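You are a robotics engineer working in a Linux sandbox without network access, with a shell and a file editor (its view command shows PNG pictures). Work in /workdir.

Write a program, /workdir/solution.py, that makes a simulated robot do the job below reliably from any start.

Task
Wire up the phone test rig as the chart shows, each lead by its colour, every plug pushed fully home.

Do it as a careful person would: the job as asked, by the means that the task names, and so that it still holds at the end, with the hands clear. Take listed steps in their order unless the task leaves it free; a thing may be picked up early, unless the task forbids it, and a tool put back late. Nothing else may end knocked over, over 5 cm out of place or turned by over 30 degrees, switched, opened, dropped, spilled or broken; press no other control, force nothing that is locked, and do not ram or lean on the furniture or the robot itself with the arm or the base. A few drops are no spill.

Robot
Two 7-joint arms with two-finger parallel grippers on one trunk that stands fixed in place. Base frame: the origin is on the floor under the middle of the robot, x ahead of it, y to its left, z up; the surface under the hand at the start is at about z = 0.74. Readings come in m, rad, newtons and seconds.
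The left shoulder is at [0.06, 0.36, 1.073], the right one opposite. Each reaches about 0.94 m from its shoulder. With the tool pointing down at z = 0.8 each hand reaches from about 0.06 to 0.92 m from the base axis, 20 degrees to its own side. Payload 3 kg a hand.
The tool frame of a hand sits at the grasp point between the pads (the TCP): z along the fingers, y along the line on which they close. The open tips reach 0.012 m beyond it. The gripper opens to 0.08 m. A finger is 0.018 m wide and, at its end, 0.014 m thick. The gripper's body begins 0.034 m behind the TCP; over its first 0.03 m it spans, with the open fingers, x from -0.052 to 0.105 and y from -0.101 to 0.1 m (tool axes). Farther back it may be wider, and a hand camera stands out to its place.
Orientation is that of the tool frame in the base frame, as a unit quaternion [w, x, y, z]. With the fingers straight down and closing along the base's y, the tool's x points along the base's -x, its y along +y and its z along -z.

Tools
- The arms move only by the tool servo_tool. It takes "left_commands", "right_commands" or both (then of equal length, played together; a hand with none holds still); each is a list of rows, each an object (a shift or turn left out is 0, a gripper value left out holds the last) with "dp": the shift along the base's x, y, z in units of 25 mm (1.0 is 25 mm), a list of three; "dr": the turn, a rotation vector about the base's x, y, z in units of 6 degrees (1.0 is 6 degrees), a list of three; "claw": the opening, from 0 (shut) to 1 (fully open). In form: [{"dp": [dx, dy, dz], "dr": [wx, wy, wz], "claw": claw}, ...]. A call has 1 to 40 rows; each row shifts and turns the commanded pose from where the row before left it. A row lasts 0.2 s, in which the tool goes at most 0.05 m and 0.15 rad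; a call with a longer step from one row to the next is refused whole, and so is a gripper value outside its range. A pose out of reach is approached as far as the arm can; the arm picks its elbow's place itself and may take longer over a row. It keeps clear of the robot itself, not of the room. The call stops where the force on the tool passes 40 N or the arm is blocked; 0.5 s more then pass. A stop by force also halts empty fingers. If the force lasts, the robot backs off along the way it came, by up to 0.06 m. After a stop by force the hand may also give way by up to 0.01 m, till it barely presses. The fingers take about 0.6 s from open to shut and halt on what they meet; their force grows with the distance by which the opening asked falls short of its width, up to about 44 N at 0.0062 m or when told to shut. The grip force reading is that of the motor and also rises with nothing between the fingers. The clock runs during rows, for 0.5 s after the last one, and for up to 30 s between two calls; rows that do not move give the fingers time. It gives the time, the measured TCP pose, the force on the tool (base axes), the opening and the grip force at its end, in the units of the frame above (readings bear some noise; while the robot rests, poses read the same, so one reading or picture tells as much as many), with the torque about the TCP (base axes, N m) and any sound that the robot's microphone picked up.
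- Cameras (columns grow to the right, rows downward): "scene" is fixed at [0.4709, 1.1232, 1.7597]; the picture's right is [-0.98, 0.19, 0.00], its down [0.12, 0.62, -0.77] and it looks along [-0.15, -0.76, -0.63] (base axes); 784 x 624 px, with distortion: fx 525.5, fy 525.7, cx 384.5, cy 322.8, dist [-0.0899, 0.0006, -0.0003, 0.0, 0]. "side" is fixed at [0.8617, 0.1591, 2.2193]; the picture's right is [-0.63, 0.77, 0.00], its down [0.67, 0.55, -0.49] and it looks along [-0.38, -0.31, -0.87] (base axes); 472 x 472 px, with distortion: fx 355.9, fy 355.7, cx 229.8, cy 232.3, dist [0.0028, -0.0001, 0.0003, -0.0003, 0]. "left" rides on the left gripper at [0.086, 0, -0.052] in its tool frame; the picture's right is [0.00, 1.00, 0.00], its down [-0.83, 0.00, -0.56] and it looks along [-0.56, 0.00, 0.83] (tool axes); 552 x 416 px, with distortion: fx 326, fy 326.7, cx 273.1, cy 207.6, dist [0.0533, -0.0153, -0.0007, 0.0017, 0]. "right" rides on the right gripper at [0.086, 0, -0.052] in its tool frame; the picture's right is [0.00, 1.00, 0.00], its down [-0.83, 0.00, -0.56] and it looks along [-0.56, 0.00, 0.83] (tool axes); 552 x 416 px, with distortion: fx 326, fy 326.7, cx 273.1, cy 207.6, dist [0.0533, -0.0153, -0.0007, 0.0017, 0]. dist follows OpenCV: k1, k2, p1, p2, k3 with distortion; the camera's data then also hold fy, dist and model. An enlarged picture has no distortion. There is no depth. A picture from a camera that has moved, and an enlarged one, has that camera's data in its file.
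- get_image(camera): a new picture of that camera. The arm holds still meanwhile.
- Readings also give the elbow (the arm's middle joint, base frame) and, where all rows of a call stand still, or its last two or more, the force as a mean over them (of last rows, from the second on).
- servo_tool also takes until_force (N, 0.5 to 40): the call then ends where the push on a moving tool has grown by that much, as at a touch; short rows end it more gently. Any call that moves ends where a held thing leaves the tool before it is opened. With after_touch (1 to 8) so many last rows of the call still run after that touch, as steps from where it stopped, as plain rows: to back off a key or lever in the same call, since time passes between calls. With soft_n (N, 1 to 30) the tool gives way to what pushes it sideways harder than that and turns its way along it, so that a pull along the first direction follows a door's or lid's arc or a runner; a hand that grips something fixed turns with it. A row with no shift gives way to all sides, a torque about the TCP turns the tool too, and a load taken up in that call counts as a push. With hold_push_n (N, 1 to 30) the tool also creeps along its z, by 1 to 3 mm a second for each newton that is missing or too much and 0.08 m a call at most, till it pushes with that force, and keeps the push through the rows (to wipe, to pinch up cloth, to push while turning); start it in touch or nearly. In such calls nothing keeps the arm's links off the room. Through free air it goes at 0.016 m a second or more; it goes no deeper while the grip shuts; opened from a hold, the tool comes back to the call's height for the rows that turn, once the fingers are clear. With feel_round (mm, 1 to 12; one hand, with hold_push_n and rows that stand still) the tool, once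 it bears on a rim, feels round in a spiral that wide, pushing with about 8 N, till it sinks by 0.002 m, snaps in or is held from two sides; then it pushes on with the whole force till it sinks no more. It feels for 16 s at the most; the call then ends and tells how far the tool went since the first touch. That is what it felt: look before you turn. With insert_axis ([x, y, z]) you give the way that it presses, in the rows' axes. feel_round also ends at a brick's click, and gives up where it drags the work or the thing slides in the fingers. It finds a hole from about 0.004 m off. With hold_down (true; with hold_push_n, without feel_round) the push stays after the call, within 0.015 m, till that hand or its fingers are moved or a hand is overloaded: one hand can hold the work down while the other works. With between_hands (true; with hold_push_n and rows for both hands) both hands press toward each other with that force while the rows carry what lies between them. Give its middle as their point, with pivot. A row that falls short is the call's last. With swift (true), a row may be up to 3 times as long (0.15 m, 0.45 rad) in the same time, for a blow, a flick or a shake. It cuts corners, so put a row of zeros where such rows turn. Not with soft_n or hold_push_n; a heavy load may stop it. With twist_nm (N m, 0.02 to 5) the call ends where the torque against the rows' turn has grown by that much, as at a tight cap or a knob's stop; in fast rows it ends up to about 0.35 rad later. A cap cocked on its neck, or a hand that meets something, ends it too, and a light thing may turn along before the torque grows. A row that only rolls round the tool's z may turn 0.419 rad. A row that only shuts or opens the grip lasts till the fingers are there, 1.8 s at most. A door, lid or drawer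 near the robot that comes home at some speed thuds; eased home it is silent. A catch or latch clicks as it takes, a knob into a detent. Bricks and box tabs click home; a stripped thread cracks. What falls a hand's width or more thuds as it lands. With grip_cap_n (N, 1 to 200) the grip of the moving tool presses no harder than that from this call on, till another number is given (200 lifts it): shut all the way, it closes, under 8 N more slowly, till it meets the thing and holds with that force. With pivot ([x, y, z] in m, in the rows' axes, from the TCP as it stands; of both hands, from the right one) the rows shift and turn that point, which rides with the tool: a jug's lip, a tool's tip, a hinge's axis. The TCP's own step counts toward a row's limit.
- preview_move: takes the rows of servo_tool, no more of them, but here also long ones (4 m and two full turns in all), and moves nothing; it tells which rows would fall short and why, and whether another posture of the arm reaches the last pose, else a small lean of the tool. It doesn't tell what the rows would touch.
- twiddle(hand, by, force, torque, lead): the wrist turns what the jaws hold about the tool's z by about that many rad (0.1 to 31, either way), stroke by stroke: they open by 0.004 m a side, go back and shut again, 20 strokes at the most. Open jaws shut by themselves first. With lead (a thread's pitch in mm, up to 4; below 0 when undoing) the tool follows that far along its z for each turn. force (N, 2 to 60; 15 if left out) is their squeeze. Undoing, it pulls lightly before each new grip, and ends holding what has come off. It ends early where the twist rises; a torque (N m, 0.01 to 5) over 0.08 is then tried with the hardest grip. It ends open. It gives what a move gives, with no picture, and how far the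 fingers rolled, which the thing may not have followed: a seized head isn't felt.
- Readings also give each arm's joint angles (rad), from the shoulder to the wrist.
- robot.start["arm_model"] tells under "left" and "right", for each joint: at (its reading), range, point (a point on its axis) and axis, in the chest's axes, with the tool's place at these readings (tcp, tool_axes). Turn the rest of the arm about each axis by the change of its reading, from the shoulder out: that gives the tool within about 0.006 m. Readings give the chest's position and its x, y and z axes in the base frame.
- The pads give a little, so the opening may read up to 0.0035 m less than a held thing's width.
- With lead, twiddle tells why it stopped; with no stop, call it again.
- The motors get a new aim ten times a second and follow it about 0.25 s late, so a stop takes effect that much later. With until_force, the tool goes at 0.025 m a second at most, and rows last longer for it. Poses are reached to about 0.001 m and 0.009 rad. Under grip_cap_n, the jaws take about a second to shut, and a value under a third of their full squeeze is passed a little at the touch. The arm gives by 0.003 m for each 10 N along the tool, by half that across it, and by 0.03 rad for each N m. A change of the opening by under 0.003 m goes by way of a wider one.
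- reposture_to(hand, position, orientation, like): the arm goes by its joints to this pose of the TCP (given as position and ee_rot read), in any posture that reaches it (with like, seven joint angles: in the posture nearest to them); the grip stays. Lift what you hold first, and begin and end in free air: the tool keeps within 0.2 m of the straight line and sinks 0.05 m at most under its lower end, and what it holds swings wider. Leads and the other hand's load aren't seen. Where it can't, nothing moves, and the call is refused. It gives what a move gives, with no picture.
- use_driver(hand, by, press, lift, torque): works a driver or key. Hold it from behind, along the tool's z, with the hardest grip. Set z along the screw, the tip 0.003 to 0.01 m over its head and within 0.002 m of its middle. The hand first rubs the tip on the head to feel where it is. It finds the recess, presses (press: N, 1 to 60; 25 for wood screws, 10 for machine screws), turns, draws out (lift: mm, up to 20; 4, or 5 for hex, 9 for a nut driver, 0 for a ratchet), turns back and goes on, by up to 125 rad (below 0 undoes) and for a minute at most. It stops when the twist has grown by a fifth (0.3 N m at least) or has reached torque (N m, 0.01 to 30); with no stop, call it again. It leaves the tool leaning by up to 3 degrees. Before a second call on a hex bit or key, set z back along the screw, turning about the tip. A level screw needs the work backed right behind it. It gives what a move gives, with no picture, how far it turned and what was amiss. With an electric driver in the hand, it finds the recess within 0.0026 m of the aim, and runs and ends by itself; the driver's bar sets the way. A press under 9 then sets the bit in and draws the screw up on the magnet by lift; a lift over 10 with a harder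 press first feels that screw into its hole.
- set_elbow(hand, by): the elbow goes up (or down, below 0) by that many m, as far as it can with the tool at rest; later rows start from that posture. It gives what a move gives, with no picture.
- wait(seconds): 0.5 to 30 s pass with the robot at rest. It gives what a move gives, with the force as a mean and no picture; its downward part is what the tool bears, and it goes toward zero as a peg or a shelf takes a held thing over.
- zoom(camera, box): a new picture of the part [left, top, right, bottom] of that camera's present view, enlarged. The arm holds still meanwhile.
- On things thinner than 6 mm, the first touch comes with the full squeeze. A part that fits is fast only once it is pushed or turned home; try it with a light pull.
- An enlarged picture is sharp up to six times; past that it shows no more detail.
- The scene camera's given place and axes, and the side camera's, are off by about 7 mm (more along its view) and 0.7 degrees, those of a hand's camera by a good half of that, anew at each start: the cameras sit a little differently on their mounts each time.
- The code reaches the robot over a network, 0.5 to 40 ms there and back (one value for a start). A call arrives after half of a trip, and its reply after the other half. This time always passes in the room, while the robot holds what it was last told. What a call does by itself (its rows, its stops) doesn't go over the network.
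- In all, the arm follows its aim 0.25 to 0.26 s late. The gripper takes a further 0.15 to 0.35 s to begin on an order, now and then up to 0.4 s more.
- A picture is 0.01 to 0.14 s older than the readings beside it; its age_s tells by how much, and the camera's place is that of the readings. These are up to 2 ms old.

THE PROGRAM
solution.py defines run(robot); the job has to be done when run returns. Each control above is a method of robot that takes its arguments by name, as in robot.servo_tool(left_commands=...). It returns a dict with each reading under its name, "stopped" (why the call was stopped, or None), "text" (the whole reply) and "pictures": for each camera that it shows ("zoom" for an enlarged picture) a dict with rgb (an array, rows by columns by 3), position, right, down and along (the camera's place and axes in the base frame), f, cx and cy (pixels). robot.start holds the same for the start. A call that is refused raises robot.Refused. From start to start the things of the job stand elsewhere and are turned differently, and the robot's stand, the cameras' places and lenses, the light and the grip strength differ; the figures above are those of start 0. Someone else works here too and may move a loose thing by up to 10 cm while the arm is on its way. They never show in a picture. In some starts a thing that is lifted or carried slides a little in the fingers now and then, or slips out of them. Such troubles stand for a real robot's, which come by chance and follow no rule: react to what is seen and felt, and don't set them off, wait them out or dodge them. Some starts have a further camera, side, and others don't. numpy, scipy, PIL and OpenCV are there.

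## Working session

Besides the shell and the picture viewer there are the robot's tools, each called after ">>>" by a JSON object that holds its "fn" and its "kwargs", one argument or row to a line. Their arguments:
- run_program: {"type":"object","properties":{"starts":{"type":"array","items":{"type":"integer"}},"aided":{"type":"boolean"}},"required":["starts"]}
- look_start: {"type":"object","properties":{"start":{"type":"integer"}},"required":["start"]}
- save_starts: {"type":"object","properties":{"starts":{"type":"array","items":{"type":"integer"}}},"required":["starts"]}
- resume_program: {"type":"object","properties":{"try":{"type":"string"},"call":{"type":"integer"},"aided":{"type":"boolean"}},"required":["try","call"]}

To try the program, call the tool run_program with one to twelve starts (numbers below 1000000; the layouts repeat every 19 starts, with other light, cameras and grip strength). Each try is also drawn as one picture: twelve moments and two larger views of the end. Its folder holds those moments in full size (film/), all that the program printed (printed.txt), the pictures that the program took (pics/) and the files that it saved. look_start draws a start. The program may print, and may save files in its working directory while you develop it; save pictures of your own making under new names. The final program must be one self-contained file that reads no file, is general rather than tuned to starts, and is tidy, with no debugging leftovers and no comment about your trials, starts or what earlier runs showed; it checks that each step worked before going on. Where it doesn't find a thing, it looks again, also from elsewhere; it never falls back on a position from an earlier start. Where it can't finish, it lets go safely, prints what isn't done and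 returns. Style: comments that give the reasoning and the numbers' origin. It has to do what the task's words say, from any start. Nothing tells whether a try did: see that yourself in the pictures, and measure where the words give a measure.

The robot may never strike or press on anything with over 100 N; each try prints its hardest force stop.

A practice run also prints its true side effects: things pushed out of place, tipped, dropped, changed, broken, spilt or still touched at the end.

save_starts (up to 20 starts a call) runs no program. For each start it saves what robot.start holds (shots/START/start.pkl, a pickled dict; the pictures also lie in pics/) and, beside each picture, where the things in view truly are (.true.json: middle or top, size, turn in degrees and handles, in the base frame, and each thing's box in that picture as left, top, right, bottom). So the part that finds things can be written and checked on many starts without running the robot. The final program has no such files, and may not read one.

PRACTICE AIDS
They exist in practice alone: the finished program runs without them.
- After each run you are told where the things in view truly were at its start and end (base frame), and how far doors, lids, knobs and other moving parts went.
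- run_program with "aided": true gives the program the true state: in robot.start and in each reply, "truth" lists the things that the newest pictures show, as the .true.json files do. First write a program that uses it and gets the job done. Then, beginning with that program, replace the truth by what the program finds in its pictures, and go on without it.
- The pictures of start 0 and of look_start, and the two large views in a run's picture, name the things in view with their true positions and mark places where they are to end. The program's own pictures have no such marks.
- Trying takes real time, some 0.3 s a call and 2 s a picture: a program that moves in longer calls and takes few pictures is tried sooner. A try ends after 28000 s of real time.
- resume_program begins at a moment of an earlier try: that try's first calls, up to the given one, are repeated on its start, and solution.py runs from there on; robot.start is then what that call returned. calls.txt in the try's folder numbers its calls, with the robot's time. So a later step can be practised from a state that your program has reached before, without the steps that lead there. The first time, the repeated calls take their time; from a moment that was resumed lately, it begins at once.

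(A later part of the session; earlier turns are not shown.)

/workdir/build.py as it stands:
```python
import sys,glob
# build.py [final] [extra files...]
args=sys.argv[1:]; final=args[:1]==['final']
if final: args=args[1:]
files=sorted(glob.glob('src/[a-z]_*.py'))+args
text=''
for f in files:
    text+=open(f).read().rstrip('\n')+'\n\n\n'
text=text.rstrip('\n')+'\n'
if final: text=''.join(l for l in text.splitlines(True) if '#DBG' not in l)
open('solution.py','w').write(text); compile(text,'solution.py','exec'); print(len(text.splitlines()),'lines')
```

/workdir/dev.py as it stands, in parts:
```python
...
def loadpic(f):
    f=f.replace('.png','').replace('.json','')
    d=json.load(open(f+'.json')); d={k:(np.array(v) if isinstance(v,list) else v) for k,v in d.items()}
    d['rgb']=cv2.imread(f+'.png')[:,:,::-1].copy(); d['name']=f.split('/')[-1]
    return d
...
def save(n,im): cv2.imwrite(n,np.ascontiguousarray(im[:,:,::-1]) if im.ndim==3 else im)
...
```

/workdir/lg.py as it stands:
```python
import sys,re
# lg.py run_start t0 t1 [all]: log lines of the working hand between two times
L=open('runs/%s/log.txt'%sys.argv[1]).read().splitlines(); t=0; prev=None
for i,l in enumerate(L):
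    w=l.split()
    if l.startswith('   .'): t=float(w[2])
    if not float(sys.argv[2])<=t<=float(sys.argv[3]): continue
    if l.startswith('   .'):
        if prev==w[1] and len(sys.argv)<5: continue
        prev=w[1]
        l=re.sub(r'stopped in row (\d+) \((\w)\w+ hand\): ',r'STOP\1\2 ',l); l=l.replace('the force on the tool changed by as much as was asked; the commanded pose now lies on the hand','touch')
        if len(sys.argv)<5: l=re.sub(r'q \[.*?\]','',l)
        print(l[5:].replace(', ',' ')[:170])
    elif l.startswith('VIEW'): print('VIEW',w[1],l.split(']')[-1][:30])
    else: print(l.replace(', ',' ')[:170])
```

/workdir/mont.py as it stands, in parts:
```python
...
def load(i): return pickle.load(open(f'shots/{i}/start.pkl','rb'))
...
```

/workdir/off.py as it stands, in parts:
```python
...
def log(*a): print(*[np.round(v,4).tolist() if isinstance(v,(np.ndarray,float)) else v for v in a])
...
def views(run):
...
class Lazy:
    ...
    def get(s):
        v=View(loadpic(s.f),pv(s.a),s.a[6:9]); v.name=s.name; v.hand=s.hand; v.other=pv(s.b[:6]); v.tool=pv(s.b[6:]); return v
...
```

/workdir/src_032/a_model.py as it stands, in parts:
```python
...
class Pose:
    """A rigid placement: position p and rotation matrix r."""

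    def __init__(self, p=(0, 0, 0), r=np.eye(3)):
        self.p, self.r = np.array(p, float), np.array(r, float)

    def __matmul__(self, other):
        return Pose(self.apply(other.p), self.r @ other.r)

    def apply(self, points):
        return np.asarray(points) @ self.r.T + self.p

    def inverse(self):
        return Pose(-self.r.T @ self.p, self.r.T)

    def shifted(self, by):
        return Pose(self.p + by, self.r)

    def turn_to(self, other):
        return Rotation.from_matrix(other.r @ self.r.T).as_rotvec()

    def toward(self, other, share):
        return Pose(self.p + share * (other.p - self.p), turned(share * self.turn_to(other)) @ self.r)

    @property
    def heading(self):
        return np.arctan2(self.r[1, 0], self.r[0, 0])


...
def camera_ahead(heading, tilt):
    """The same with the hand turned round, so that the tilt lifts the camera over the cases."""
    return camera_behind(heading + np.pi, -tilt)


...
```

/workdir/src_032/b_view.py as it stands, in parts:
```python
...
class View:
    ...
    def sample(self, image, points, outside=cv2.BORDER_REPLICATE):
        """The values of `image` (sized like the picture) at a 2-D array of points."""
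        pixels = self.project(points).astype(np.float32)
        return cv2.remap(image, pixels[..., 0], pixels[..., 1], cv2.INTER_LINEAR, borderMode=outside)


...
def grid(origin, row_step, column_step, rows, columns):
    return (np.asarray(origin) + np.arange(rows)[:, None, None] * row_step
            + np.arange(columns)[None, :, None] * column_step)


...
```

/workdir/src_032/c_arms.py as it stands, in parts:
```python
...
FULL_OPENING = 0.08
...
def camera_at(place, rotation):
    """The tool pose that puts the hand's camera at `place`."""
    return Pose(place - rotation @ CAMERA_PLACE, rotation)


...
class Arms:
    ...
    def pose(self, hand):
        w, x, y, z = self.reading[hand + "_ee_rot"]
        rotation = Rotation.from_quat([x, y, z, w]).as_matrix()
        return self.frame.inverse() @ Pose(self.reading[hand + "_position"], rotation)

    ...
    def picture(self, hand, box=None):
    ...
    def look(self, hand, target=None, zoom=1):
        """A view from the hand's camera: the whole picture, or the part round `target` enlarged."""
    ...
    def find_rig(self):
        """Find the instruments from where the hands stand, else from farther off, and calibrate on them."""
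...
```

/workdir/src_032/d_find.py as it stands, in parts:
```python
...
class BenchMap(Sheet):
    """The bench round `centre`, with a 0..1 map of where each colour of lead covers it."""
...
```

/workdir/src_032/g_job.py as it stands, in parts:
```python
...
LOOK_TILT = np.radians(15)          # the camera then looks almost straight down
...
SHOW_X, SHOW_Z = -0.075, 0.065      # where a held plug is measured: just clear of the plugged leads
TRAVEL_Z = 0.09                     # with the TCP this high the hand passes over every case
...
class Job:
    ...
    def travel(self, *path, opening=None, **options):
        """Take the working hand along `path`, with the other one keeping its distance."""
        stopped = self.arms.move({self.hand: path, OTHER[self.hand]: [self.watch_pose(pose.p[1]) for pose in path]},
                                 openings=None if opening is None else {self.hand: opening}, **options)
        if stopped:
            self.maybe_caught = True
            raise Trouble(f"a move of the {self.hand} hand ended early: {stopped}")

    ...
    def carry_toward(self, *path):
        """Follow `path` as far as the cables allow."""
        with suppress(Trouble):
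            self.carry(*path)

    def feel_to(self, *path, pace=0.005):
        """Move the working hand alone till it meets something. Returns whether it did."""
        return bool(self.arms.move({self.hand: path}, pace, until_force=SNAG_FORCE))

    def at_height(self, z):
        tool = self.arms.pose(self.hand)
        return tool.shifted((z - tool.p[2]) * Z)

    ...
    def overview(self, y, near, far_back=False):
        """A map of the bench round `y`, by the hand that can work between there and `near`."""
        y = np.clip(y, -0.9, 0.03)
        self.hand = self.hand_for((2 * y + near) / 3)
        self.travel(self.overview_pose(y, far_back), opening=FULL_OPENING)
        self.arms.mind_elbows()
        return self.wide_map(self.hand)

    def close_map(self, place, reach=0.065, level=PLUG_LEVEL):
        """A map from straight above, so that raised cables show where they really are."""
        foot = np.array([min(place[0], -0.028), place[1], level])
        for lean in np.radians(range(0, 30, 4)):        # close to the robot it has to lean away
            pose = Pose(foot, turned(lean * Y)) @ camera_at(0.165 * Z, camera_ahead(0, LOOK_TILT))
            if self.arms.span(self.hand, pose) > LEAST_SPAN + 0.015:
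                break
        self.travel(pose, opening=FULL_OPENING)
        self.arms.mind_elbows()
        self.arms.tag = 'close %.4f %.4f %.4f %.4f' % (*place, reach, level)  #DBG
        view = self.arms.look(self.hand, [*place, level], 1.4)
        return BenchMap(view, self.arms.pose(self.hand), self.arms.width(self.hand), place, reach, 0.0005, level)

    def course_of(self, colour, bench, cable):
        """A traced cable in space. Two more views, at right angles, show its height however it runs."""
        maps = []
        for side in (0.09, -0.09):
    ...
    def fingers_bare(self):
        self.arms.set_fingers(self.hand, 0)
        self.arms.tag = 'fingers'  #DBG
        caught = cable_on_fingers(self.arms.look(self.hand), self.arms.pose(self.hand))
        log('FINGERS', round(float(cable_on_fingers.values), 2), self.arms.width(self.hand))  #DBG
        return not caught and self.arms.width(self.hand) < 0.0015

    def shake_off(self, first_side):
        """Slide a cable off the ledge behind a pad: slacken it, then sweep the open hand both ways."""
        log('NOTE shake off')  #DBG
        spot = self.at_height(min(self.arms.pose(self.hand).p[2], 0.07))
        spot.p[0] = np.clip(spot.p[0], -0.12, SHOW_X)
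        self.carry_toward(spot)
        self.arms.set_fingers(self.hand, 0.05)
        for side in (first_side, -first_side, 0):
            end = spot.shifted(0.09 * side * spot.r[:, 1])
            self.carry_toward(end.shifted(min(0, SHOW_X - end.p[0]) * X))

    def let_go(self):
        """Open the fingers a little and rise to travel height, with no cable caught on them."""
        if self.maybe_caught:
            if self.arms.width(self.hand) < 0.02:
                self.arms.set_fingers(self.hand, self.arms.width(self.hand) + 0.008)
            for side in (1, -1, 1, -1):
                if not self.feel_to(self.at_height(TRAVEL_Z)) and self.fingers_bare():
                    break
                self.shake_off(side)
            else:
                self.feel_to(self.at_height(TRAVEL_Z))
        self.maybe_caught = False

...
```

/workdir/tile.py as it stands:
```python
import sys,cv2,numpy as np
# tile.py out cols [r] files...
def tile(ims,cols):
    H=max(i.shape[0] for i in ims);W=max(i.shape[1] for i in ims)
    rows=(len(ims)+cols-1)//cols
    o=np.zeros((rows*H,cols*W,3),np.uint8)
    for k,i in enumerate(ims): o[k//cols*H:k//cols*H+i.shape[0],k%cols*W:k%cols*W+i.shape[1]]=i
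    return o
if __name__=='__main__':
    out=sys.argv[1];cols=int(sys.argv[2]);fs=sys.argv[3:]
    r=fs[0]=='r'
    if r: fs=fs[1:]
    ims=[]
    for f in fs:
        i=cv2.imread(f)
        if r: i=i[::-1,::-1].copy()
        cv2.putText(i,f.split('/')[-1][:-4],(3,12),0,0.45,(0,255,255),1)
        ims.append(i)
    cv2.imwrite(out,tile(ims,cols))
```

```bash
cd /workdir; grep -n "=====\|INSERT\|HOLD\|TROUBLE\|GAUGE\|CLOSE" runs/032_start209/log.txt | sed -n '/red 1 /,/blue 1 /p' | cut -c1-190 | tail -32; cat off.py
```

```text
491:===== red 1 635.7
499:CLOSE red 0.8657 [-0.0764, -0.0955] 38.9324 METER A grip (21.0, 0.02, 39, 20) False HIGH
527:===== red 2 679.7
535:CLOSE red 0.8575 [-0.0924, -0.1057] 22.5 METER A grip (4.5, 0.016, 22, 20) False 
543:GAUGE 0.008 0.0107
550:HOLD 0.5129 [-1.7, 0.0, 0.7] -0.4775 0.0104
556:INSERT METER A left 18 off [0.2, -0.6, 1.0] drift [-0.2, -0.1, 0.4] ['snap'] 725.2
576:===== red 1 757.7
599:CLOSE red 0.6251 [-0.0842, -0.1959] -1.9099 SUPPLY + grip (15.6, 0.0228, 18, 20) False HIGH
639:===== red 2 847.6
647:CLOSE red 0.8078 [-0.0507, -0.1704] 16.4324 SUPPLY + grip (25.4, 0.02, 16, 20) True HIGH
666:TROUBLE a move of the left hand ended early: stopped in row 11 (left hand): the force on the tool changed by as much as was asked; the commanded pose now lies on the row's line, as far a
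672:===== red 3 884.7
686:CLOSE red 0.5935 [-0.1523, -0.1318] 31.8659 SUPPLY + grip (5.0, 0.02, 32, 20) False HIGH
697:GAUGE 0.008 0.0103
704:HOLD 0.4016 [0.2, -0.0, -0.5] -2.3873 0.0098
710:INSERT SUPPLY + left 18 off [-1.8, -0.4, -0.7] drift [-0.0, -0.3, 0.6] [] 935.4
712:INSERT SUPPLY + left 28 off [-0.4, -0.1, -1.0] drift [-0.0, -0.3, 0.6] [] 952.3
717:HOLD 0.4423 [-2.2, 0.0, 0.1] -0.4775 0.0098
722:INSERT SUPPLY + left 18 off [-1.5, -0.5, -0.3] drift [-0.0, -0.3, 0.6] [] 971.6
724:INSERT SUPPLY + left 28 off [-0.9, -0.2, -0.6] drift [-0.0, -0.3, 0.6] [] 988.5
729:HOLD 0.4353 [-1.3, 0.0, 0.3] 1.4324 0.0098
733:INSERT SUPPLY + left 18 off [-0.4, 0.9, 1.3] drift [-0.0, -0.3, 0.6] [] 1018.7
735:INSERT SUPPLY + left 28 off [-0.0, 0.8, 1.5] drift [-0.0, -0.3, 0.6] [] 1035.4
741:TROUBLE the red plug did not snap into SUPPLY +
747:===== red 4 1053.7
755:CLOSE red 0.7774 [-0.1115, -0.0451] 19.6352 SUPPLY + grip (10.6, 0.0195, 30, 20) False HIGH
782:===== blue 1 1092.9
# offline helpers
import glob,json,re,sys
for f in sorted(glob.glob('/workdir/src/[a-z]_*.py')): exec(compile(open(f).read(),f,'exec'))
def log(*a): print(*[np.round(v,4).tolist() if isinstance(v,(np.ndarray,float)) else v for v in a])
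from dev import loadpic,save
from tile import tile
def pv(v): return Pose(v[:3],turned(v[3:6]))
def views(run):
    run=glob.glob(f'/workdir/runs/{run}')[0]
    L=[l for l in open(run+'/log.txt') if l.startswith(('VIEW','SHOT'))]
    fs=[f for f in sorted(glob.glob(run+'/pics/*.png'),key=lambda f:int(f.split('/')[-1].split('_')[0])) if not f.split('/')[-1].startswith('000')]
    if not any(l.startswith('SHOT') for l in L): fs=fs[10:]
    out=[]
    for l,f in zip(L,fs):
        if l.startswith('SHOT'): continue
        a,b=[np.array(json.loads(x)) for x in re.findall(r'\[.*?\]',l)[:2]]
        out.append(Lazy(f,l.split()[2],a,b,l))
    return out
class Lazy:
    def __init__(s,f,hand,a,b,l): s.f,s.hand,s.a,s.b,s.l=f,hand,a,b,l; s.name=f.split('/')[-1][:-4]; s.tag=l.strip().split(']')[-1].strip()
    def get(s):
        v=View(loadpic(s.f),pv(s.a),s.a[6:9]); v.name=s.name; v.hand=s.hand; v.other=pv(s.b[:6]); v.tool=pv(s.b[6:]); return v
def u8(x): return np.clip(x,0,255).astype(np.uint8)
KIND_OF=dict(black=['banana'],red=['banana'],yellow=['banana'],green=['banana'],blue=['uart'],pink=['audio'],white=['usb-a','usb-c'],purple=['usb-a','usb-c'],orange=['barrel'])
def draw(m,found,sc=1):
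    im=cv2.resize(u8(m.rgb*np.where(m.seen,1,.4)[...,None]),None,fx=sc,fy=sc,interpolation=cv2.INTER_CUBIC)
    for p in found:
        w=KINDS[p.kind].width/2; t=.014+KINDS[p.kind].tip
        q=placed([*p.place,p.heading],np.array([[-.014,-w],[.014,-w],[.014,0],[t,0],[.014,0],[.014,w],[-.014,w]]))[0]
        px=topx(m,q,sc)
        cv2.polylines(im,[(px*8).astype(np.int32)],True,(0,255,255),1,cv2.LINE_AA,3)
        cv2.putText(im,'%d'%(p.score*100),tuple(int(v) for v in px[0]+[0,12]),0,.4,(255,255,0),1)
    return im
def topx(m,q,sc=1): return (((m.corner-q)/m.step+.5)*sc-.5)[...,::-1]
```

```bash
cd /workdir; rm -f v/a.png; python3 sh.py 032_start210:407:407c:452c:458c:502c:1083:1083c:1222c:768c:794c:913:970c
```

```text
(no output)
```

View /workdir/v/a.png

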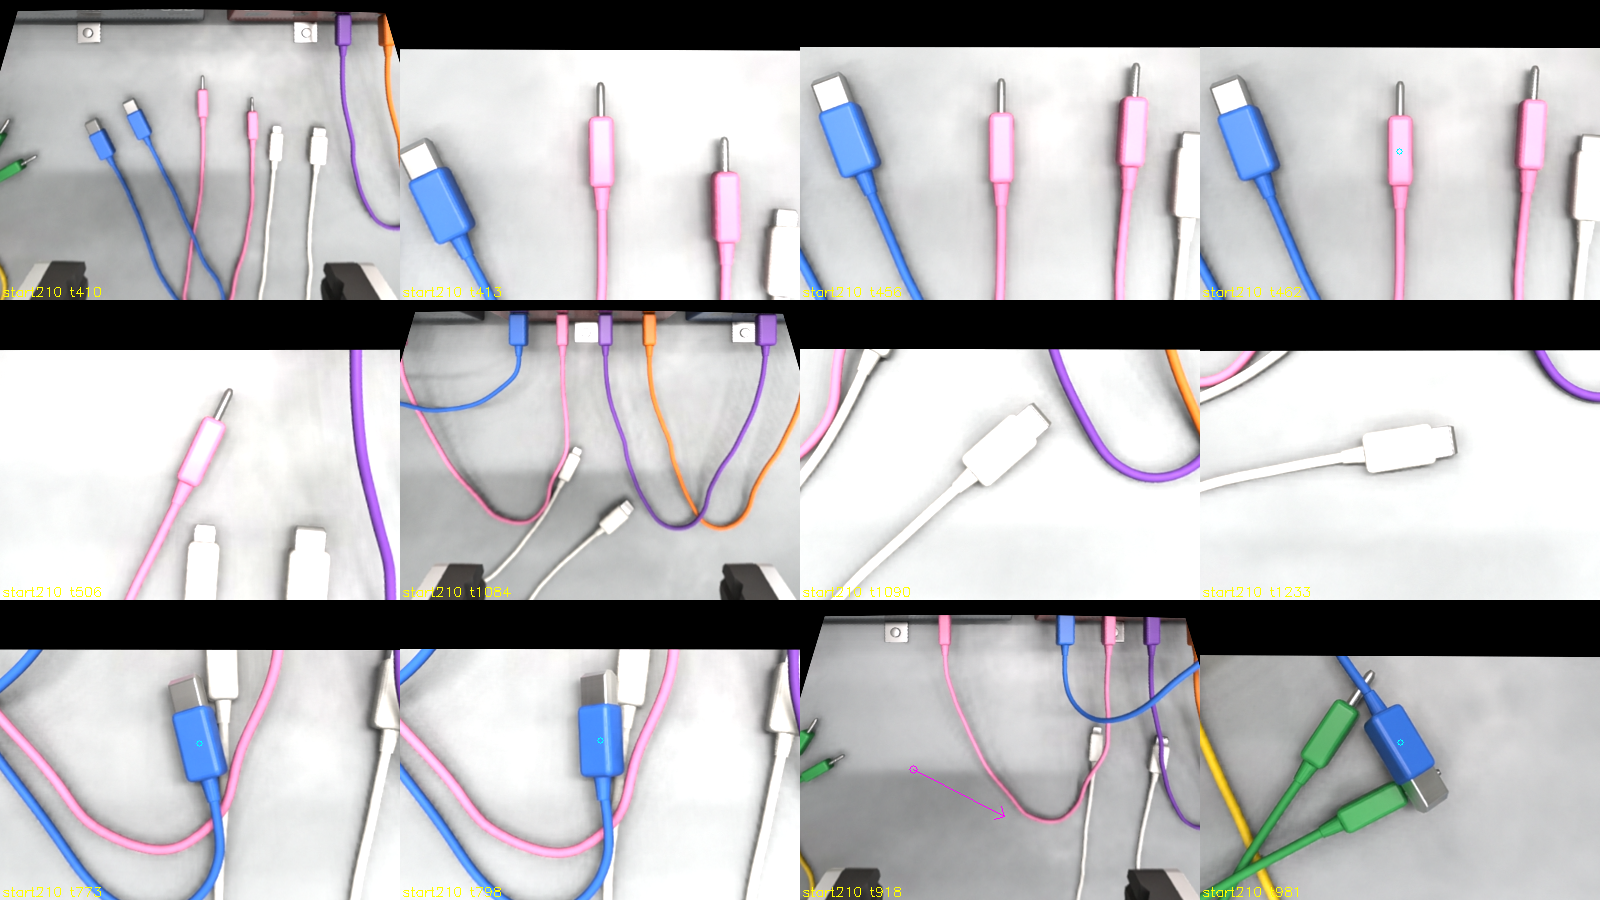

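```bash
cd /workdir; cat > t41.py <<'E'
from off import *
run='032_start210'
V=views(run)
L=open(f'runs/{run}/log.txt').read().splitlines(); idx=[i for i,l in enumerate(L) if l.startswith('VIEW')]
for i,l in zip(idx,V):
    if l.tag.startswith('close') and 'not there' in L[i+1]:
        col=L[i+1].split()[2]; v=l.get(); a=np.array(l.tag.split()[1:5],float)
        m=BenchMap(v,v.tool,0.08,a[:2],a[2],0.0005,a[3])
        d=np.linalg.norm(m.points-a[:2],axis=-1)
        raw=v.sample(v.picture['rgb'].astype(np.float32),m.places)
        c=m.rgb[d<0.003]; hsv=cv2.cvtColor(c[None],cv2.COLOR_RGB2HSV)[0]
        print(l.name,col,'raw',np.median(raw[d<0.003],0),'bench',np.median(raw[(d>0.02)&(d<0.03)],0),'hsv',np.median(hsv,0).round(2),'cover',m.cover[col][d<0.003].mean().round(2),'shade',np.median(m.shade[d<0.003]).round(2),'cast',l.a[6:9])
E
python3 t41.py; ls runs/032_start210/pics | sed -n 150,160p; grep -c "not there" runs/03[12]_*/log.txt runs/02[158]_*/log.txt | grep -v ":0"
```

```text
295_zoom pink raw [255.      215.36914 248.91211] bench [215.07568 221.      217.4375 ] hsv [3.1389e+02 1.8000e-01 2.5960e+02] cover 0.0 shade 1.12 cast [0.982279 1.01653  1.001598]
329_zoom pink raw [255.      202.7998  236.10938] bench [202.67188 208.875   205.41699] hsv [3.2358e+02 2.3000e-01 2.5960e+02] cover 0.12 shade 1.14 cast [0.982279 1.01653  1.001598]
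362_zoom pink raw [254.95215 230.21875 254.79688] bench [217.625  224.     218.6875] hsv [3.0929e+02 1.3000e-01 2.5955e+02] cover 0.0 shade 1.12 cast [0.982279 1.01653  1.001598]
733_zoom white raw [254.71875 254.75    254.88281] bench [223.89746 232.7207  228.46875] hsv [3.3431e+02 3.0000e-02 2.5931e+02] cover 0.27 shade 1.12 cast [0.982279 1.01653  1.001598]
843_zoom white raw [255.      254.99316 254.9414 ] bench [217.      226.03125 222.09375] hsv [3.3435e+02 3.0000e-02 2.5960e+02] cover 0.43 shade 1.15 cast [0.982279 1.01653  1.001598]
881_zoom white raw [254.75293 254.82422 254.7334 ] bench [217.38281 226.34717 222.28125] hsv [3.3435e+02 3.0000e-02 2.5935e+02] cover 0.4 shade 1.14 cast [0.982279 1.01653  1.001598]
1186_left.png
1189_left.json
1189_left.png
1193_zoom.json
1193_zoom.png
1204_zoom.json
1204_zoom.png
1207_zoom.json
1207_zoom.png
1214_left.json
1214_left.png
runs/031_start145/log.txt:1
runs/032_start210/log.txt:6
runs/021_start40/log.txt:1
runs/025_start57/log.txt:1
runs/025_start69/log.txt:1
runs/028_start107/log.txt:1
runs/028_start88/log.txt:1
```

```bash
cd /workdir; cat > t42.py <<'E'
from off import *
# brightness of the bench in overviews and close views, per run and hand
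for run in sorted(glob.glob('runs/03[12]_*')):
    run=run[5:]; out={}
    V=views(run)
    for l in V[::2]:
        k=l.tag.split()[0] if l.tag else ''
        if k in('over','close') and not l.tag.startswith('close -0.0280'):
            rgb=loadpic(l.f)['rgb']; g=rgb.mean(2)
            out.setdefault((l.hand[0],k),[]).append((g.mean(),np.percentile(g,75)))
    print(run[4:],' '.join('%s%s mean%3.0f-%3.0f p75 %3.0f-%3.0f |'%(h,k[0],np.min(v,0)[0],np.max(v,0)[0],np.min(v,0)[1],np.max(v,0)[1]) for (h,k),v in sorted(out.items())))
E
python3 t42.py
```

```text
start100 lc mean 79-112 p75  94-129 | lo mean 80-114 p75  97-136 | rc mean114-144 p75 126-156 | ro mean105-129 p75 126-147 |
start102 lc mean 73-102 p75  82-120 | lo mean 69- 90 p75  86-109 | rc mean125-136 p75 140-145 | ro mean 90-114 p75 105-134 |
start126 lc mean 79-133 p75  97-152 | lo mean 80-116 p75 103-142 | rc mean128-157 p75 151-166 | ro mean 88-122 p75 118-147 |
start145 lc mean 88-105 p75  99-121 | lo mean 87-121 p75 113-148 | rc mean109-149 p75 122-157 | ro mean 82-111 p75 111-133 |
start164 lc mean100-100 p75 112-112 | lo mean 73-108 p75  91-130 | rc mean108-128 p75 122-140 | ro mean 90-110 p75 112-133 |
start183 lc mean108-173 p75 127-195 | lo mean104-149 p75 131-182 | rc mean152-192 p75 175-207 | ro mean125-147 p75 155-181 |
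start93 lc mean115-144 p75 134-173 | lo mean125-129 p75 151-155 | rc mean129-154 p75 143-175 | ro mean105-139 p75 135-174 |
start95 lc mean120-147 p75 143-168 | lo mean111-148 p75 136-182 | rc mean148-179 p75 165-188 | ro mean145-158 p75 170-183 |
start97 lc mean109-140 p75 127-161 | lo mean130-142 p75 155-169 | rc mean126-155 p75 140-166 | ro mean118-133 p75 138-156 |
start98 lc mean 81-113 p75  94-127 | lo mean 79- 93 p75 108-116 | rc mean102-115 p75 115-127 | ro mean 74-108 p75 102-131 |
start200 lc mean109-141 p75 125-163 | lo mean 98-145 p75 128-174 | rc mean124-166 p75 142-187 | ro mean110-133 p75 132-156 |
start201 lc mean102-134 p75 125-152 | lo mean 91-131 p75 126-155 | rc mean130-140 p75 140-152 | ro mean 91-126 p75 122-149 |
start202 lc mean 95-133 p75 107-150 | lo mean 85-118 p75 106-143 | rc mean107-121 p75 119-130 | ro mean 90-101 p75 108-119 |
start203 lc mean106-139 p75 132-170 | lo mean105-122 p75 147-163 | rc mean133-167 p75 141-177 | ro mean105-130 p75 130-150 |
start204 lc mean 96-140 p75 114-160 | lo mean120-128 p75 144-153 | rc mean145-157 p75 156-168 | ro mean107-137 p75 143-157 |
start205 lc mean 76- 97 p75  89-111 | lo mean 97- 99 p75 119-123 | rc mean 96-119 p75 108-129 | ro mean 99-112 p75 117-138 |
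start206 lc mean130-140 p75 150-159 | lo mean 89-136 p75 120-164 | rc mean170-211 p75 188-233 | ro mean134-155 p75 162-186 |
start207 lc mean 94-111 p75 107-129 | lo mean 89-100 p75 113-121 | rc mean122-139 p75 134-156 | ro mean 90-121 p75 111-141 |
start208 lc mean102-130 p75 130-148 | lo mean121-121 p75 143-143 | rc mean110-149 p75 131-169 | ro mean110-133 p75 132-161 |
start209 lc mean 91-116 p75 107-134 | lo mean 79-115 p75 113-138 | rc mean125-134 p75 136-147 | ro mean 89-121 p75 123-143 |
start210 lc mean108-175 p75 127-193 | lo mean102-159 p75 133-194 | rc mean178-215 p75 193-230 | ro mean118-164 p75 164-195 |
start211 lc mean 89-121 p75 103-136 | lo mean101-105 p75 125-130 | rc mean121-142 p75 133-152 | ro mean 92-127 p75 115-147 |
```

```bash
cd /workdir; rm -f v/a.png; cat > t43.py <<'E'
from off import *
V=views('032_start210'); n=[l.name for l in V]; i=n.index('295_zoom'); j=n.index('733_zoom')
ims=[loadpic(V[k].f)['rgb'] for k in (i-1,i,j-1,j)]
print([(V[k].name,V[k].a[:3].round(3).tolist(),im.shape,round(im.mean()),round(np.median(im))) for k,im in zip((i-1,i,j-1,j),ims)])
print({k:v for k,v in json.load(open(V[i].f[:-3]+'json')).items() if k not in('position','right','down','along')})
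save('v/a.png',tile([cv2.resize(im,(552,416)) for im in ims],2))
E
python3 t43.py
```

```text
[('292_right', [-0.048, -0.467, 0.264], (416, 552, 3), 149, 161), ('295_zoom', [-0.08, -0.467, 0.173], (417, 552, 3), 198, 208), ('730_right', [-0.095, -0.601, 0.263], (416, 552, 3), 132, 161), ('733_zoom', [-0.198, -0.6, 0.176], (417, 552, 3), 215, 222)]
{'f': 464.1, 'cx': 270.8, 'cy': 289.8, 'age_s': 0.018}
```

View /workdir/v/a.png

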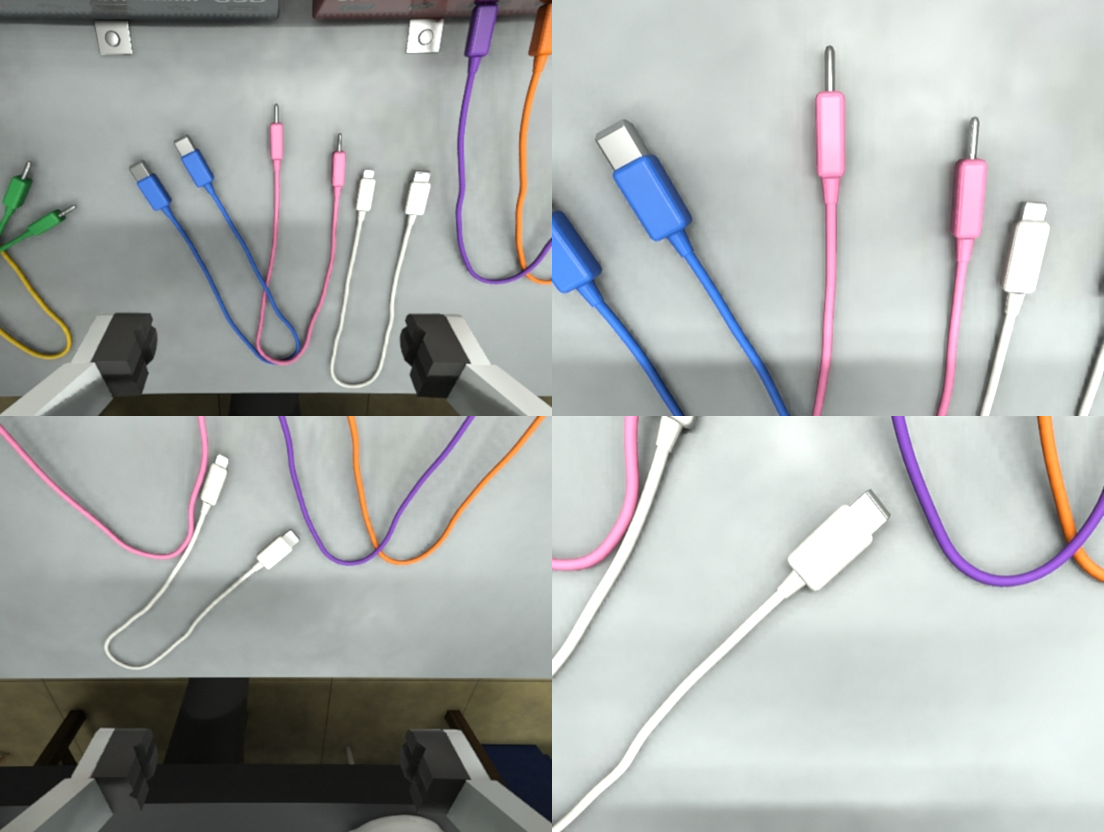

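```bash
cd /workdir; cat > x_expo.py <<'E'
def run(robot):
    job = Job(robot); arms = job.arms
    arms.find_rig()
    job.hand = "right"
    for place in ((-0.082, -0.469), (-0.19, -0.6)):
      for h, tilt in ((0.165, 15), (0.21, 15), (0.26, 15), (0.33, 15), (0.165, 30), (0.165, 0)):
        foot = np.array([*place, 0.005])
        job.travel(Pose(foot) @ camera_at(h * Z, camera_ahead(0, np.radians(tilt))), opening=FULL_OPENING)
        out = []
        for zoom in (None, 1.4 * h / 0.165):
            v = arms.look("right", foot, zoom) if zoom else arms.look("right")
            g = v.sample(v.picture["rgb"].mean(2).astype(np.float32), grid(foot + (0.03, 0.03, 0), -0.002 * X, -0.002 * Y, 30, 30))
            out += [round(float(np.median(g))), round(float(v.picture["rgb"].mean()))]
        print(place, h, tilt, 'whole: bench, mean; zoom: bench, mean', out)
E
python3 build.py x_expo.py
```

```text
1847 lines
```

>>> {"fn": "run_program", "kwargs": {
  "starts": [210,206]
}}

```text
start 210: the program ran to its end; ended at 62 s after 84 calls; force stops 0; side effects: none; picture: runs/033_start210/film.png
truly, at the start (base frame, m): black test lead middle [0.568, 0.457, 0.742]; black plug middle [0.686, 0.497, 0.745], turned -81.0 degrees; black plug middle [0.693, 0.456, 0.745], turned -81.0 degrees; red test lead middle [0.5, 0.352, 0.742]; red plug middle [0.623, 0.375, 0.745], turned -89.0 degrees; red plug middle [0.624, 0.333, 0.745], turned -89.0 degrees; yellow test lead middle [0.553, 0.225, 0.743]; yellow plug middle [0.657, 0.295, 0.745], turned -67.0 degrees; yellow plug middle [0.676, 0.25, 0.745], turned -68.0 degrees; green test lead middle [0.545, 0.258, 0.745]; green plug middle [0.643, 0.181, 0.746], turned 56.0 degrees; green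 plug middle [0.614, 0.164, 0.745], turned 30.0 degrees; blue test lead middle [0.542, 0.005, 0.743]; blue plug middle [0.642, 0.075, 0.746], turned -64.0 degrees; blue plug middle [0.661, 0.038, 0.746], turned -64.0 degrees; pink test lead middle [0.552, -0.041, 0.743]
truly, at the end (base frame, m): black test lead middle [0.568, 0.457, 0.742]; black plug middle [0.686, 0.497, 0.745], turned -81.0 degrees; black plug middle [0.693, 0.456, 0.745], turned -81.0 degrees; red test lead middle [0.5, 0.352, 0.742]; red plug middle [0.623, 0.375, 0.745], turned -89.0 degrees; red plug middle [0.624, 0.333, 0.745], turned -89.0 degrees; yellow test lead middle [0.553, 0.225, 0.743]; yellow plug middle [0.657, 0.295, 0.745], turned -67.0 degrees; yellow plug middle [0.676, 0.25, 0.745], turned -68.0 degrees; green test lead middle [0.545, 0.258, 0.745]; green plug middle [0.643, 0.181, 0.746], turned 56.0 degrees; green plug middle [0.614, 0.164, 0.745], turned 30.0 degrees; blue test lead middle [0.542, 0.005, 0.743]; blue plug middle [0.642, 0.075, 0.746], turned -64.0 degrees; blue plug middle [0.661, 0.038, 0.746], turned -64.0 degrees; pink test lead middle [0.552, -0.041, 0.743]
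(-0.082, -0.469) 0.165 15 whole: bench, mean; zoom: bench, mean [181, 162, 222, 205]
(-0.082, -0.469) 0.21 15 whole: bench, mean; zoom: bench, mean [186, 167, 210, 203]
(-0.082, -0.469) 0.26 15 whole: bench, mean; zoom: bench, mean [189, 153, 231, 217]
(-0.082, -0.469) 0.33 15 whole: bench, mean; zoom: bench, mean [173, 130, 247, 233]
(-0.082, -0.469) 0.165 30 whole: bench, mean; zoom: bench, mean [172, 141, 222, 200]
(-0.082, -0.469) 0.165 0 whole: bench, mean; zoom: bench, mean [166, 133, 220, 195]
(-0.19, -0.6) 0.165 15 whole: bench, mean; zoom: bench, mean [185, 152, 211, 194]
(-0.19, -0.6) 0.21 15 whole: bench, mean; zoom: bench, mean [183, 144, 227, 213]
(-0.19, -0.6) 0.26 15 whole: bench, mean; zoom: bench, mean [203, 151, 215, 201]
(-0.19, -0.6) 0.33 15 whole: bench, mean; zoom: bench, mean [210, 143, 246, 227]
(-0.19, -0.6) 0.165 30 whole: bench, mean; zoom: bench, mean [177, 153, 202, 183]
(-0.19, -0.6) 0.165 0 whole: bench, mean; zoom: bench, mean [189, 128, 224, 184]

start 206: the program ran to its end; ended at 69 s after 84 calls; force stops 0; side effects: none; picture: runs/033_start206/film.png
truly, at the start (base frame, m): black test lead middle [0.455, 0.372, 0.742]; black plug middle [0.539, 0.463, 0.745], turned -52.0 degrees; black plug middle [0.566, 0.43, 0.745], turned -54.0 degrees; red test lead middle [0.378, 0.289, 0.743]; red plug middle [0.493, 0.314, 0.746], turned -89.0 degrees; red plug middle [0.503, 0.303, 0.745], turned -77.0 degrees; yellow test lead middle [0.408, 0.222, 0.742]; yellow plug middle [0.532, 0.222, 0.745], turned -100.0 degrees; yellow plug middle [0.525, 0.181, 0.745], turned -100.0 degrees; green test lead middle [0.409, 0.125, 0.742]; green plug middle [0.531, 0.149, 0.745], turned -89.0 degrees; green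 plug middle [0.532, 0.107, 0.745], turned -89.0 degrees; blue test lead middle [0.373, 0.022, 0.744]; blue plug middle [0.491, 0.07, 0.746], turned -75.0 degrees; blue plug middle [0.491, 0.03, 0.746], turned -77.0 degrees; pink test lead middle [0.38, -0.045, 0.744]
truly, at the end (base frame, m): black test lead middle [0.455, 0.372, 0.742]; black plug middle [0.539, 0.463, 0.745], turned -52.0 degrees; black plug middle [0.566, 0.43, 0.745], turned -54.0 degrees; red test lead middle [0.378, 0.289, 0.743]; red plug middle [0.493, 0.314, 0.746], turned -89.0 degrees; red plug middle [0.503, 0.303, 0.745], turned -77.0 degrees; yellow test lead middle [0.408, 0.222, 0.742]; yellow plug middle [0.532, 0.222, 0.745], turned -100.0 degrees; yellow plug middle [0.525, 0.181, 0.745], turned -100.0 degrees; green test lead middle [0.409, 0.125, 0.742]; green plug middle [0.531, 0.149, 0.745], turned -89.0 degrees; green plug middle [0.532, 0.107, 0.745], turned -89.0 degrees; blue test lead middle [0.373, 0.022, 0.744]; blue plug middle [0.491, 0.07, 0.746], turned -75.0 degrees; blue plug middle [0.491, 0.03, 0.746], turned -77.0 degrees; pink test lead middle [0.38, -0.045, 0.744]
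(-0.082, -0.469) 0.165 15 whole: bench, mean; zoom: bench, mean [157, 134, 212, 201]
(-0.082, -0.469) 0.21 15 whole: bench, mean; zoom: bench, mean [172, 139, 202, 192]
(-0.082, -0.469) 0.26 15 whole: bench, mean; zoom: bench, mean [193, 142, 211, 197]
(-0.082, -0.469) 0.33 15 whole: bench, mean; zoom: bench, mean [188, 131, 239, 226]
(-0.082, -0.469) 0.165 30 whole: bench, mean; zoom: bench, mean [164, 132, 193, 175]
(-0.082, -0.469) 0.165 0 whole: bench, mean; zoom: bench, mean [177, 125, 181, 157]
(-0.19, -0.6) 0.165 15 whole: bench, mean; zoom: bench, mean [168, 138, 178, 167]
(-0.19, -0.6) 0.21 15 whole: bench, mean; zoom: bench, mean [169, 134, 200, 194]
(-0.19, -0.6) 0.26 15 whole: bench, mean; zoom: bench, mean [193, 144, 209, 203]
(-0.19, -0.6) 0.33 15 whole: bench, mean; zoom: bench, mean [197, 137, 216, 206]
(-0.19, -0.6) 0.165 30 whole: bench, mean; zoom: bench, mean [152, 137, 201, 190]
(-0.19, -0.6) 0.165 0 whole: bench, mean; zoom: bench, mean [177, 117, 194, 155]
```

```bash
cd /workdir; python3 lg.py 032_start210 795 925 | cut -c1-150 | head -110
```

```text
492 795.3 r [-0.119 -0.5381 0.1876] e [0.7 0.9 0.1] F [0.3 -0.9 -0.4] w 0.0801   
VIEW 494_right  over
FOUND blue [(0.46 [-0.159 -0.541] 3 'uart')]
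495 798.8 r [-0.229 -0.5428 0.0982] e [-0.0 -1.7 0.7] F [0.3 -0.1 -0.6] w 0.0801   
VIEW 497_zoom  close -0.1593 -0.5411 0.0650 
CLOSE blue 0.6623 [-0.1555 -0.5412] 3.3423 FIXTURE UART grip (3.2 0.024 3 20) False HIGH
498 802.5 r [-0.0562 -0.4473 0.2101] e [-0.2 -0.4 2.1] F [-0.3 -0.2 0.3] w 0.0801   
VIEW 500_right  stereo
501 805.4 r [-0.0565 -0.6273 0.2069] e [-0.5 -0.4 -1.1] F [0.6 0.9 0.6] w 0.0801   
VIEW 503_right  stereo
PULL blue 5.3612 [-0.2254 -0.5113 0.011] 73.7641 [-0.2336 -0.3855 0.013] 93.7641 spot -0.1952 -0.4601
504 809.5 r [-0.2248 -0.5098 0.0903] e [0.6 1.5 0.3] F [0.4 0.2 0.3] w 0.013   
505 810.9 r [-0.226 -0.5119 0.0511] e [-0.6 -0.6 0.1] F [-0.2 0.5 -0.8] w 0.013   
506 812.0 r [-0.2247 -0.5112 0.0513] e [0.7 0.1 0.3] F [0.2 -0.6 0.3] w 0.013   
507 814.3 r [-0.2249 -0.5105 0.0166] e [0.5 0.8 -0.4] F [-0.2 -0.1 0.1] w 0.013   
508 816.4 r [-0.2249 -0.5113 0.0113] e [0.5 0.0 0.3] F [-0.5 -0.0 1.6] w 0.0129   
509 817.9 r [-0.2252 -0.5112 0.0113] e [0.2 0.1 0.3] F [-1.2 0.4 2.5] w 0.0022   
PINCH 0.0022 0.0003
510 824.2 r [-0.2339 -0.3856 0.0227] e [-0.2 -0.0 -0.3] F [-0.9 -1.0 0.6] w 0.0022   
511 825.5 r [-0.2337 -0.3849 0.0155] e [0.2 0.7 -0.5] F [0.2 -0.2 -0.6] w 0.0022   
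512 827.0 r [-0.2336 -0.3849 0.0155] e [0.3 0.7 -0.5] F [0.2 -0.9 0.4] w 0.0102   
513 830.9 r [-0.2335 -0.3859 0.0896] e [0.1 -1.0 -0.4] F [-0.5 -0.5 -0.2] w 0.0102   
514 836.8 r [-0.2335 -0.3859 0.0895] e [0.1 -1.0 -0.5] F [0.3 -0.4 -0.4] w 0.0035   
VIEW 516_right  fingers
FINGERS 1.34 0.0035
NOTE shake off
517 843.0 r [-0.1201 -0.3865 0.0708] e [-0.1 -0.6 0.8] F [0.4 -1.5 -0.3] w 0.0035   
518 845.0 r [-0.1207 -0.3862 0.0704] e [-0.7 -0.3 0.4] F [-0.4 0.2 -0.3] w 0.0499   
519 846.3 r [-0.1007 -0.3836 0.0709] e [-25.7 -3.1 0.9] F [0.2 0.6 -0.1] w 0.0499   
NOTE out of reach
520 851.3 r [-0.2093 -0.3937 0.0712] e [0.6 -2.5 1.2] F [-0.2 0.3 0.9] w 0.0499   
521 855.4 r [-0.1203 -0.3855 0.0698] e [-0.3 0.4 -0.2] F [-0.6 -0.8 0.5] w 0.0499   
522 857.3 r [-0.1199 -0.3861 0.0903] e [0.4 -0.6 0.3] F [0.2 0.2 0.5] w 0.0499   
523 859.0 r [-0.1199 -0.3862 0.0904] e [0.4 -0.7 0.4] F [-0.5 -0.0 -0.1] w 0.0002   
VIEW 525_right  fingers
FINGERS 0.76 0.0002
NOTE shake off
526 861.6 r [-0.1197 -0.3874 0.0696] e [0.2 -1.2 -0.4] F [-0.8 0.7 0.0] w 0.0002   
527 863.1 r [-0.1196 -0.3874 0.0696] e [0.3 -1.2 -0.4] F [-0.4 -0.8 -0.6] w 0.0507   
528 867.3 r [-0.2087 -0.3915 0.0701] e [1.0 0.0 -0.1] F [-0.1 -0.7 0.0] w 0.0507   
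529 872.1 r [-0.1007 -0.3838 0.0697] e [-25.7 -3.0 -0.2] F [-0.1 -0.7 -0.8] w 0.0507   
NOTE out of reach
530 873.5 r [-0.1207 -0.3868 0.07] e [-0.8 -0.6 -0.0] F [-1.1 0.4 -0.9] w 0.0507   
531 875.4 r [-0.1224 -0.3867 0.0908] e [-1.7 0.1 0.8] F [-0.1 0.1 0.1] w 0.0507   
532 877.1 r [-0.1224 -0.3869 0.0908] e [-1.7 -0.1 0.8] F [0.2 -0.9 0.4] w 0.0003   
VIEW 534_right  fingers
FINGERS 0.91 0.0003
NOTE shake off
535 879.7 r [-0.1195 -0.3869 0.0705] e [0.5 0.0 0.5] F [0.4 0.3 -0.3] w 0.0003   
536 881.4 r [-0.1196 -0.3867 0.07] e [0.4 0.2 -0.0] F [-0.3 0.3 -0.6] w 0.0498   
537 882.9 r [-0.0978 -0.384 0.0706] e [-22.8 -1.7 0.7] F [0.3 -0.1 -0.1] w 0.0498   
NOTE out of reach
538 887.9 r [-0.2105 -0.3918 0.07] e [-0.6 -0.3 -0.1] F [0.7 -0.7 0.7] w 0.0497   
539 892.1 r [-0.1204 -0.3867 0.0708] e [-0.4 0.2 0.8] F [-0.2 -0.5 -1.0] w 0.0498   
540 893.8 r [-0.12 -0.3882 0.0898] e [0.4 -1.5 -0.2] F [0.1 -0.4 -0.1] w 0.0498   
541 895.5 r [-0.12 -0.3882 0.0897] e [0.4 -1.5 -0.3] F [0.9 -0.1 0.5] w 0.0   
VIEW 543_right  fingers
FINGERS 0.64 0.0
NOTE shake off
544 898.0 r [-0.1195 -0.3891 0.07] e [0.5 -0.9 -0.0] F [-0.3 -0.0 -0.1] w 0.0   
545 899.5 r [-0.1196 -0.3889 0.07] e [0.4 -0.7 -0.0] F [-0.2 -0.4 -0.1] w 0.0498   
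546 903.6 r [-0.2097 -0.3912 0.0697] e [0.2 1.6 -0.2] F [-1.3 -0.4 -0.3] w 0.0498   
547 909.0 r [-0.0962 -0.3853 0.0694] e [-21.2 -1.7 -0.7] F [0.0 -0.3 -0.2] w 0.0498   
NOTE out of reach
548 910.6 r [-0.1194 -0.3882 0.0717] e [0.6 -0.0 1.7] F [0.1 -0.7 -0.5] w 0.0498   
549 912.4 r [-0.1196 -0.3886 0.0901] e [-0.2 -0.4 0.1] F [0.5 0.3 -0.1] w 0.0498   
===== blue 3 912.4
550 918.1 l [-0.1204 -0.461 0.1879] e [-0.8 -0.8 0.4] F [-0.5 0.3 0.6] w 0.0798   
VIEW 552_left  over
553 921.1 l [-0.1876 -0.4594 0.2088] e [-1.6 0.7 0.8] F [-0.2 0.2 0.1] w 0.0798   
VIEW 555_left  over
556 924.9 l [-0.1197 -0.2601 0.1882] e [-0.1 0.1 0.7] F [0.9 0.5 -0.4] w 0.0798   
VIEW 558_left  over
```

```bash
cd /workdir; cat > t44.py <<'E'
import glob,re,json,collections,numpy as np
from scipy.spatial.transform import Rotation
res=[]
for f in sorted(glob.glob('runs/02[158]_*/log.txt')+glob.glob('runs/03[12]_*/log.txt')):
    L=open(f).read().splitlines(); n=0; head=None; last=None
    for l in L:
        if l.startswith('VIEW') and l.rstrip().endswith('fingers'):
            b=json.loads(re.findall(r'\[.*?\]',l)[1]); r=Rotation.from_rotvec(b[9:12]).as_matrix(); last=np.degrees(np.arctan2(r[1,0],r[0,0]))
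        if l.startswith('NOTE shake'): n+=1
        if l.startswith('=====') and n:
            res.append((n,last,f.split('/')[1])); n=0
c=collections.Counter((min(n,4),abs(np.sin(np.radians(h)))>0.7) for n,h,_ in res)
print(sorted(c.items())); print([(n,round(h),r) for n,h,r in res if n>1])
E
python3 t44.py; grep -c thud runs/02[158]_*/log.txt runs/03[12]_*/log.txt | grep -v ":0"
```

```text
[((1, np.False_), 85), ((1, np.True_), 58), ((2, np.False_), 1), ((2, np.True_), 4), ((4, np.False_), 3), ((4, np.True_), 4)]
[(2, 0, '021_start40'), (2, 67, '021_start47'), (2, -82, '021_start49'), (2, 64, '021_start54'), (2, -75, '028_start76'), (4, -61, '028_start78'), (4, 89, '028_start78'), (4, 158, '031_start93'), (4, 9, '031_start93'), (4, -23, '031_start93'), (4, -83, '031_start93'), (4, 93, '032_start210')]
runs/028_start79/log.txt:2
runs/032_start206/log.txt:2
runs/032_start210/log.txt:2
```

```bash
cd /workdir; python3 - <<'E'
def sub(f,a,b):
    t=open(f).read(); assert t.count(a)==1,(f,a,t.count(a)); open(f,'w').write(t.replace(a,b))
g='src/g_job.py'
sub(g,"""        view = self.arms.look(self.hand, [*place, level], 1.4)
""","""        view = self.arms.look(self.hand, [*place, level], 1.4)
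        # White and pink, a third brighter than the bench, would burn out; the whole picture is exposed less.
        if np.median(view.rgb) > 255 / 1.35:
            log('NOTE bright')  #DBG
            view = self.arms.look(self.hand)
""")
sub(g,"""    def shake_off(self, first_side):
""","""    def shake_off(self, first_side, turn_ahead):
""")
sub(g,"""        spot.p[0] = np.clip(spot.p[0], -0.12, SHOW_X)
        self.carry_toward(spot)
""","""        spot.p[0] = -0.12 if turn_ahead else np.clip(spot.p[0], -0.12, SHOW_X)
        self.carry_toward(spot)
        if turn_ahead:      # the sweep then runs along the cases, where it has the most room
            spot = Pose(spot.p + 0.005 * Z, camera_ahead(0, LOOK_TILT))
            self.carry_toward(spot)
""")
sub(g,"""            for side in (1, -1, 1, -1):
                if not self.feel_to(self.at_height(TRAVEL_Z)) and self.fingers_bare():
                    break
                self.shake_off(side)
""","""            for turn_ahead, side in product((False, True), (1, -1)):
                if not self.feel_to(self.at_height(TRAVEL_Z)) and self.fingers_bare():
                    break
                self.shake_off(side, turn_ahead)
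""")
E
cat > x_shake.py <<'E'
def run(robot):
    job = Job(robot); arms = job.arms
    arms.find_rig()
    for hand, y, heading, z in (("right", -0.39, 93, 0.09), ("right", -0.6, -100, 0.03), ("left", -0.05, 100, 0.03), ("left", -0.3, -70, 0.09)):
        job.hand = hand
        job.overview(y, y); job.hand = hand
        job.travel(Pose([-0.2, y, 0.1], camera_ahead(np.radians(heading), 0)), Pose([-0.2, y, z], camera_ahead(np.radians(heading), 0)), opening=0.01)
        log('=====', hand, y, heading)
        job.shake_off(1, True)
        job.feel_to(job.at_height(TRAVEL_Z))
        print(hand, job.fingers_bare(), arms.pose(hand).p.round(3), np.degrees(arms.pose(hand).heading).round())
E
python3 build.py x_shake.py
```

```text
1851 lines
```

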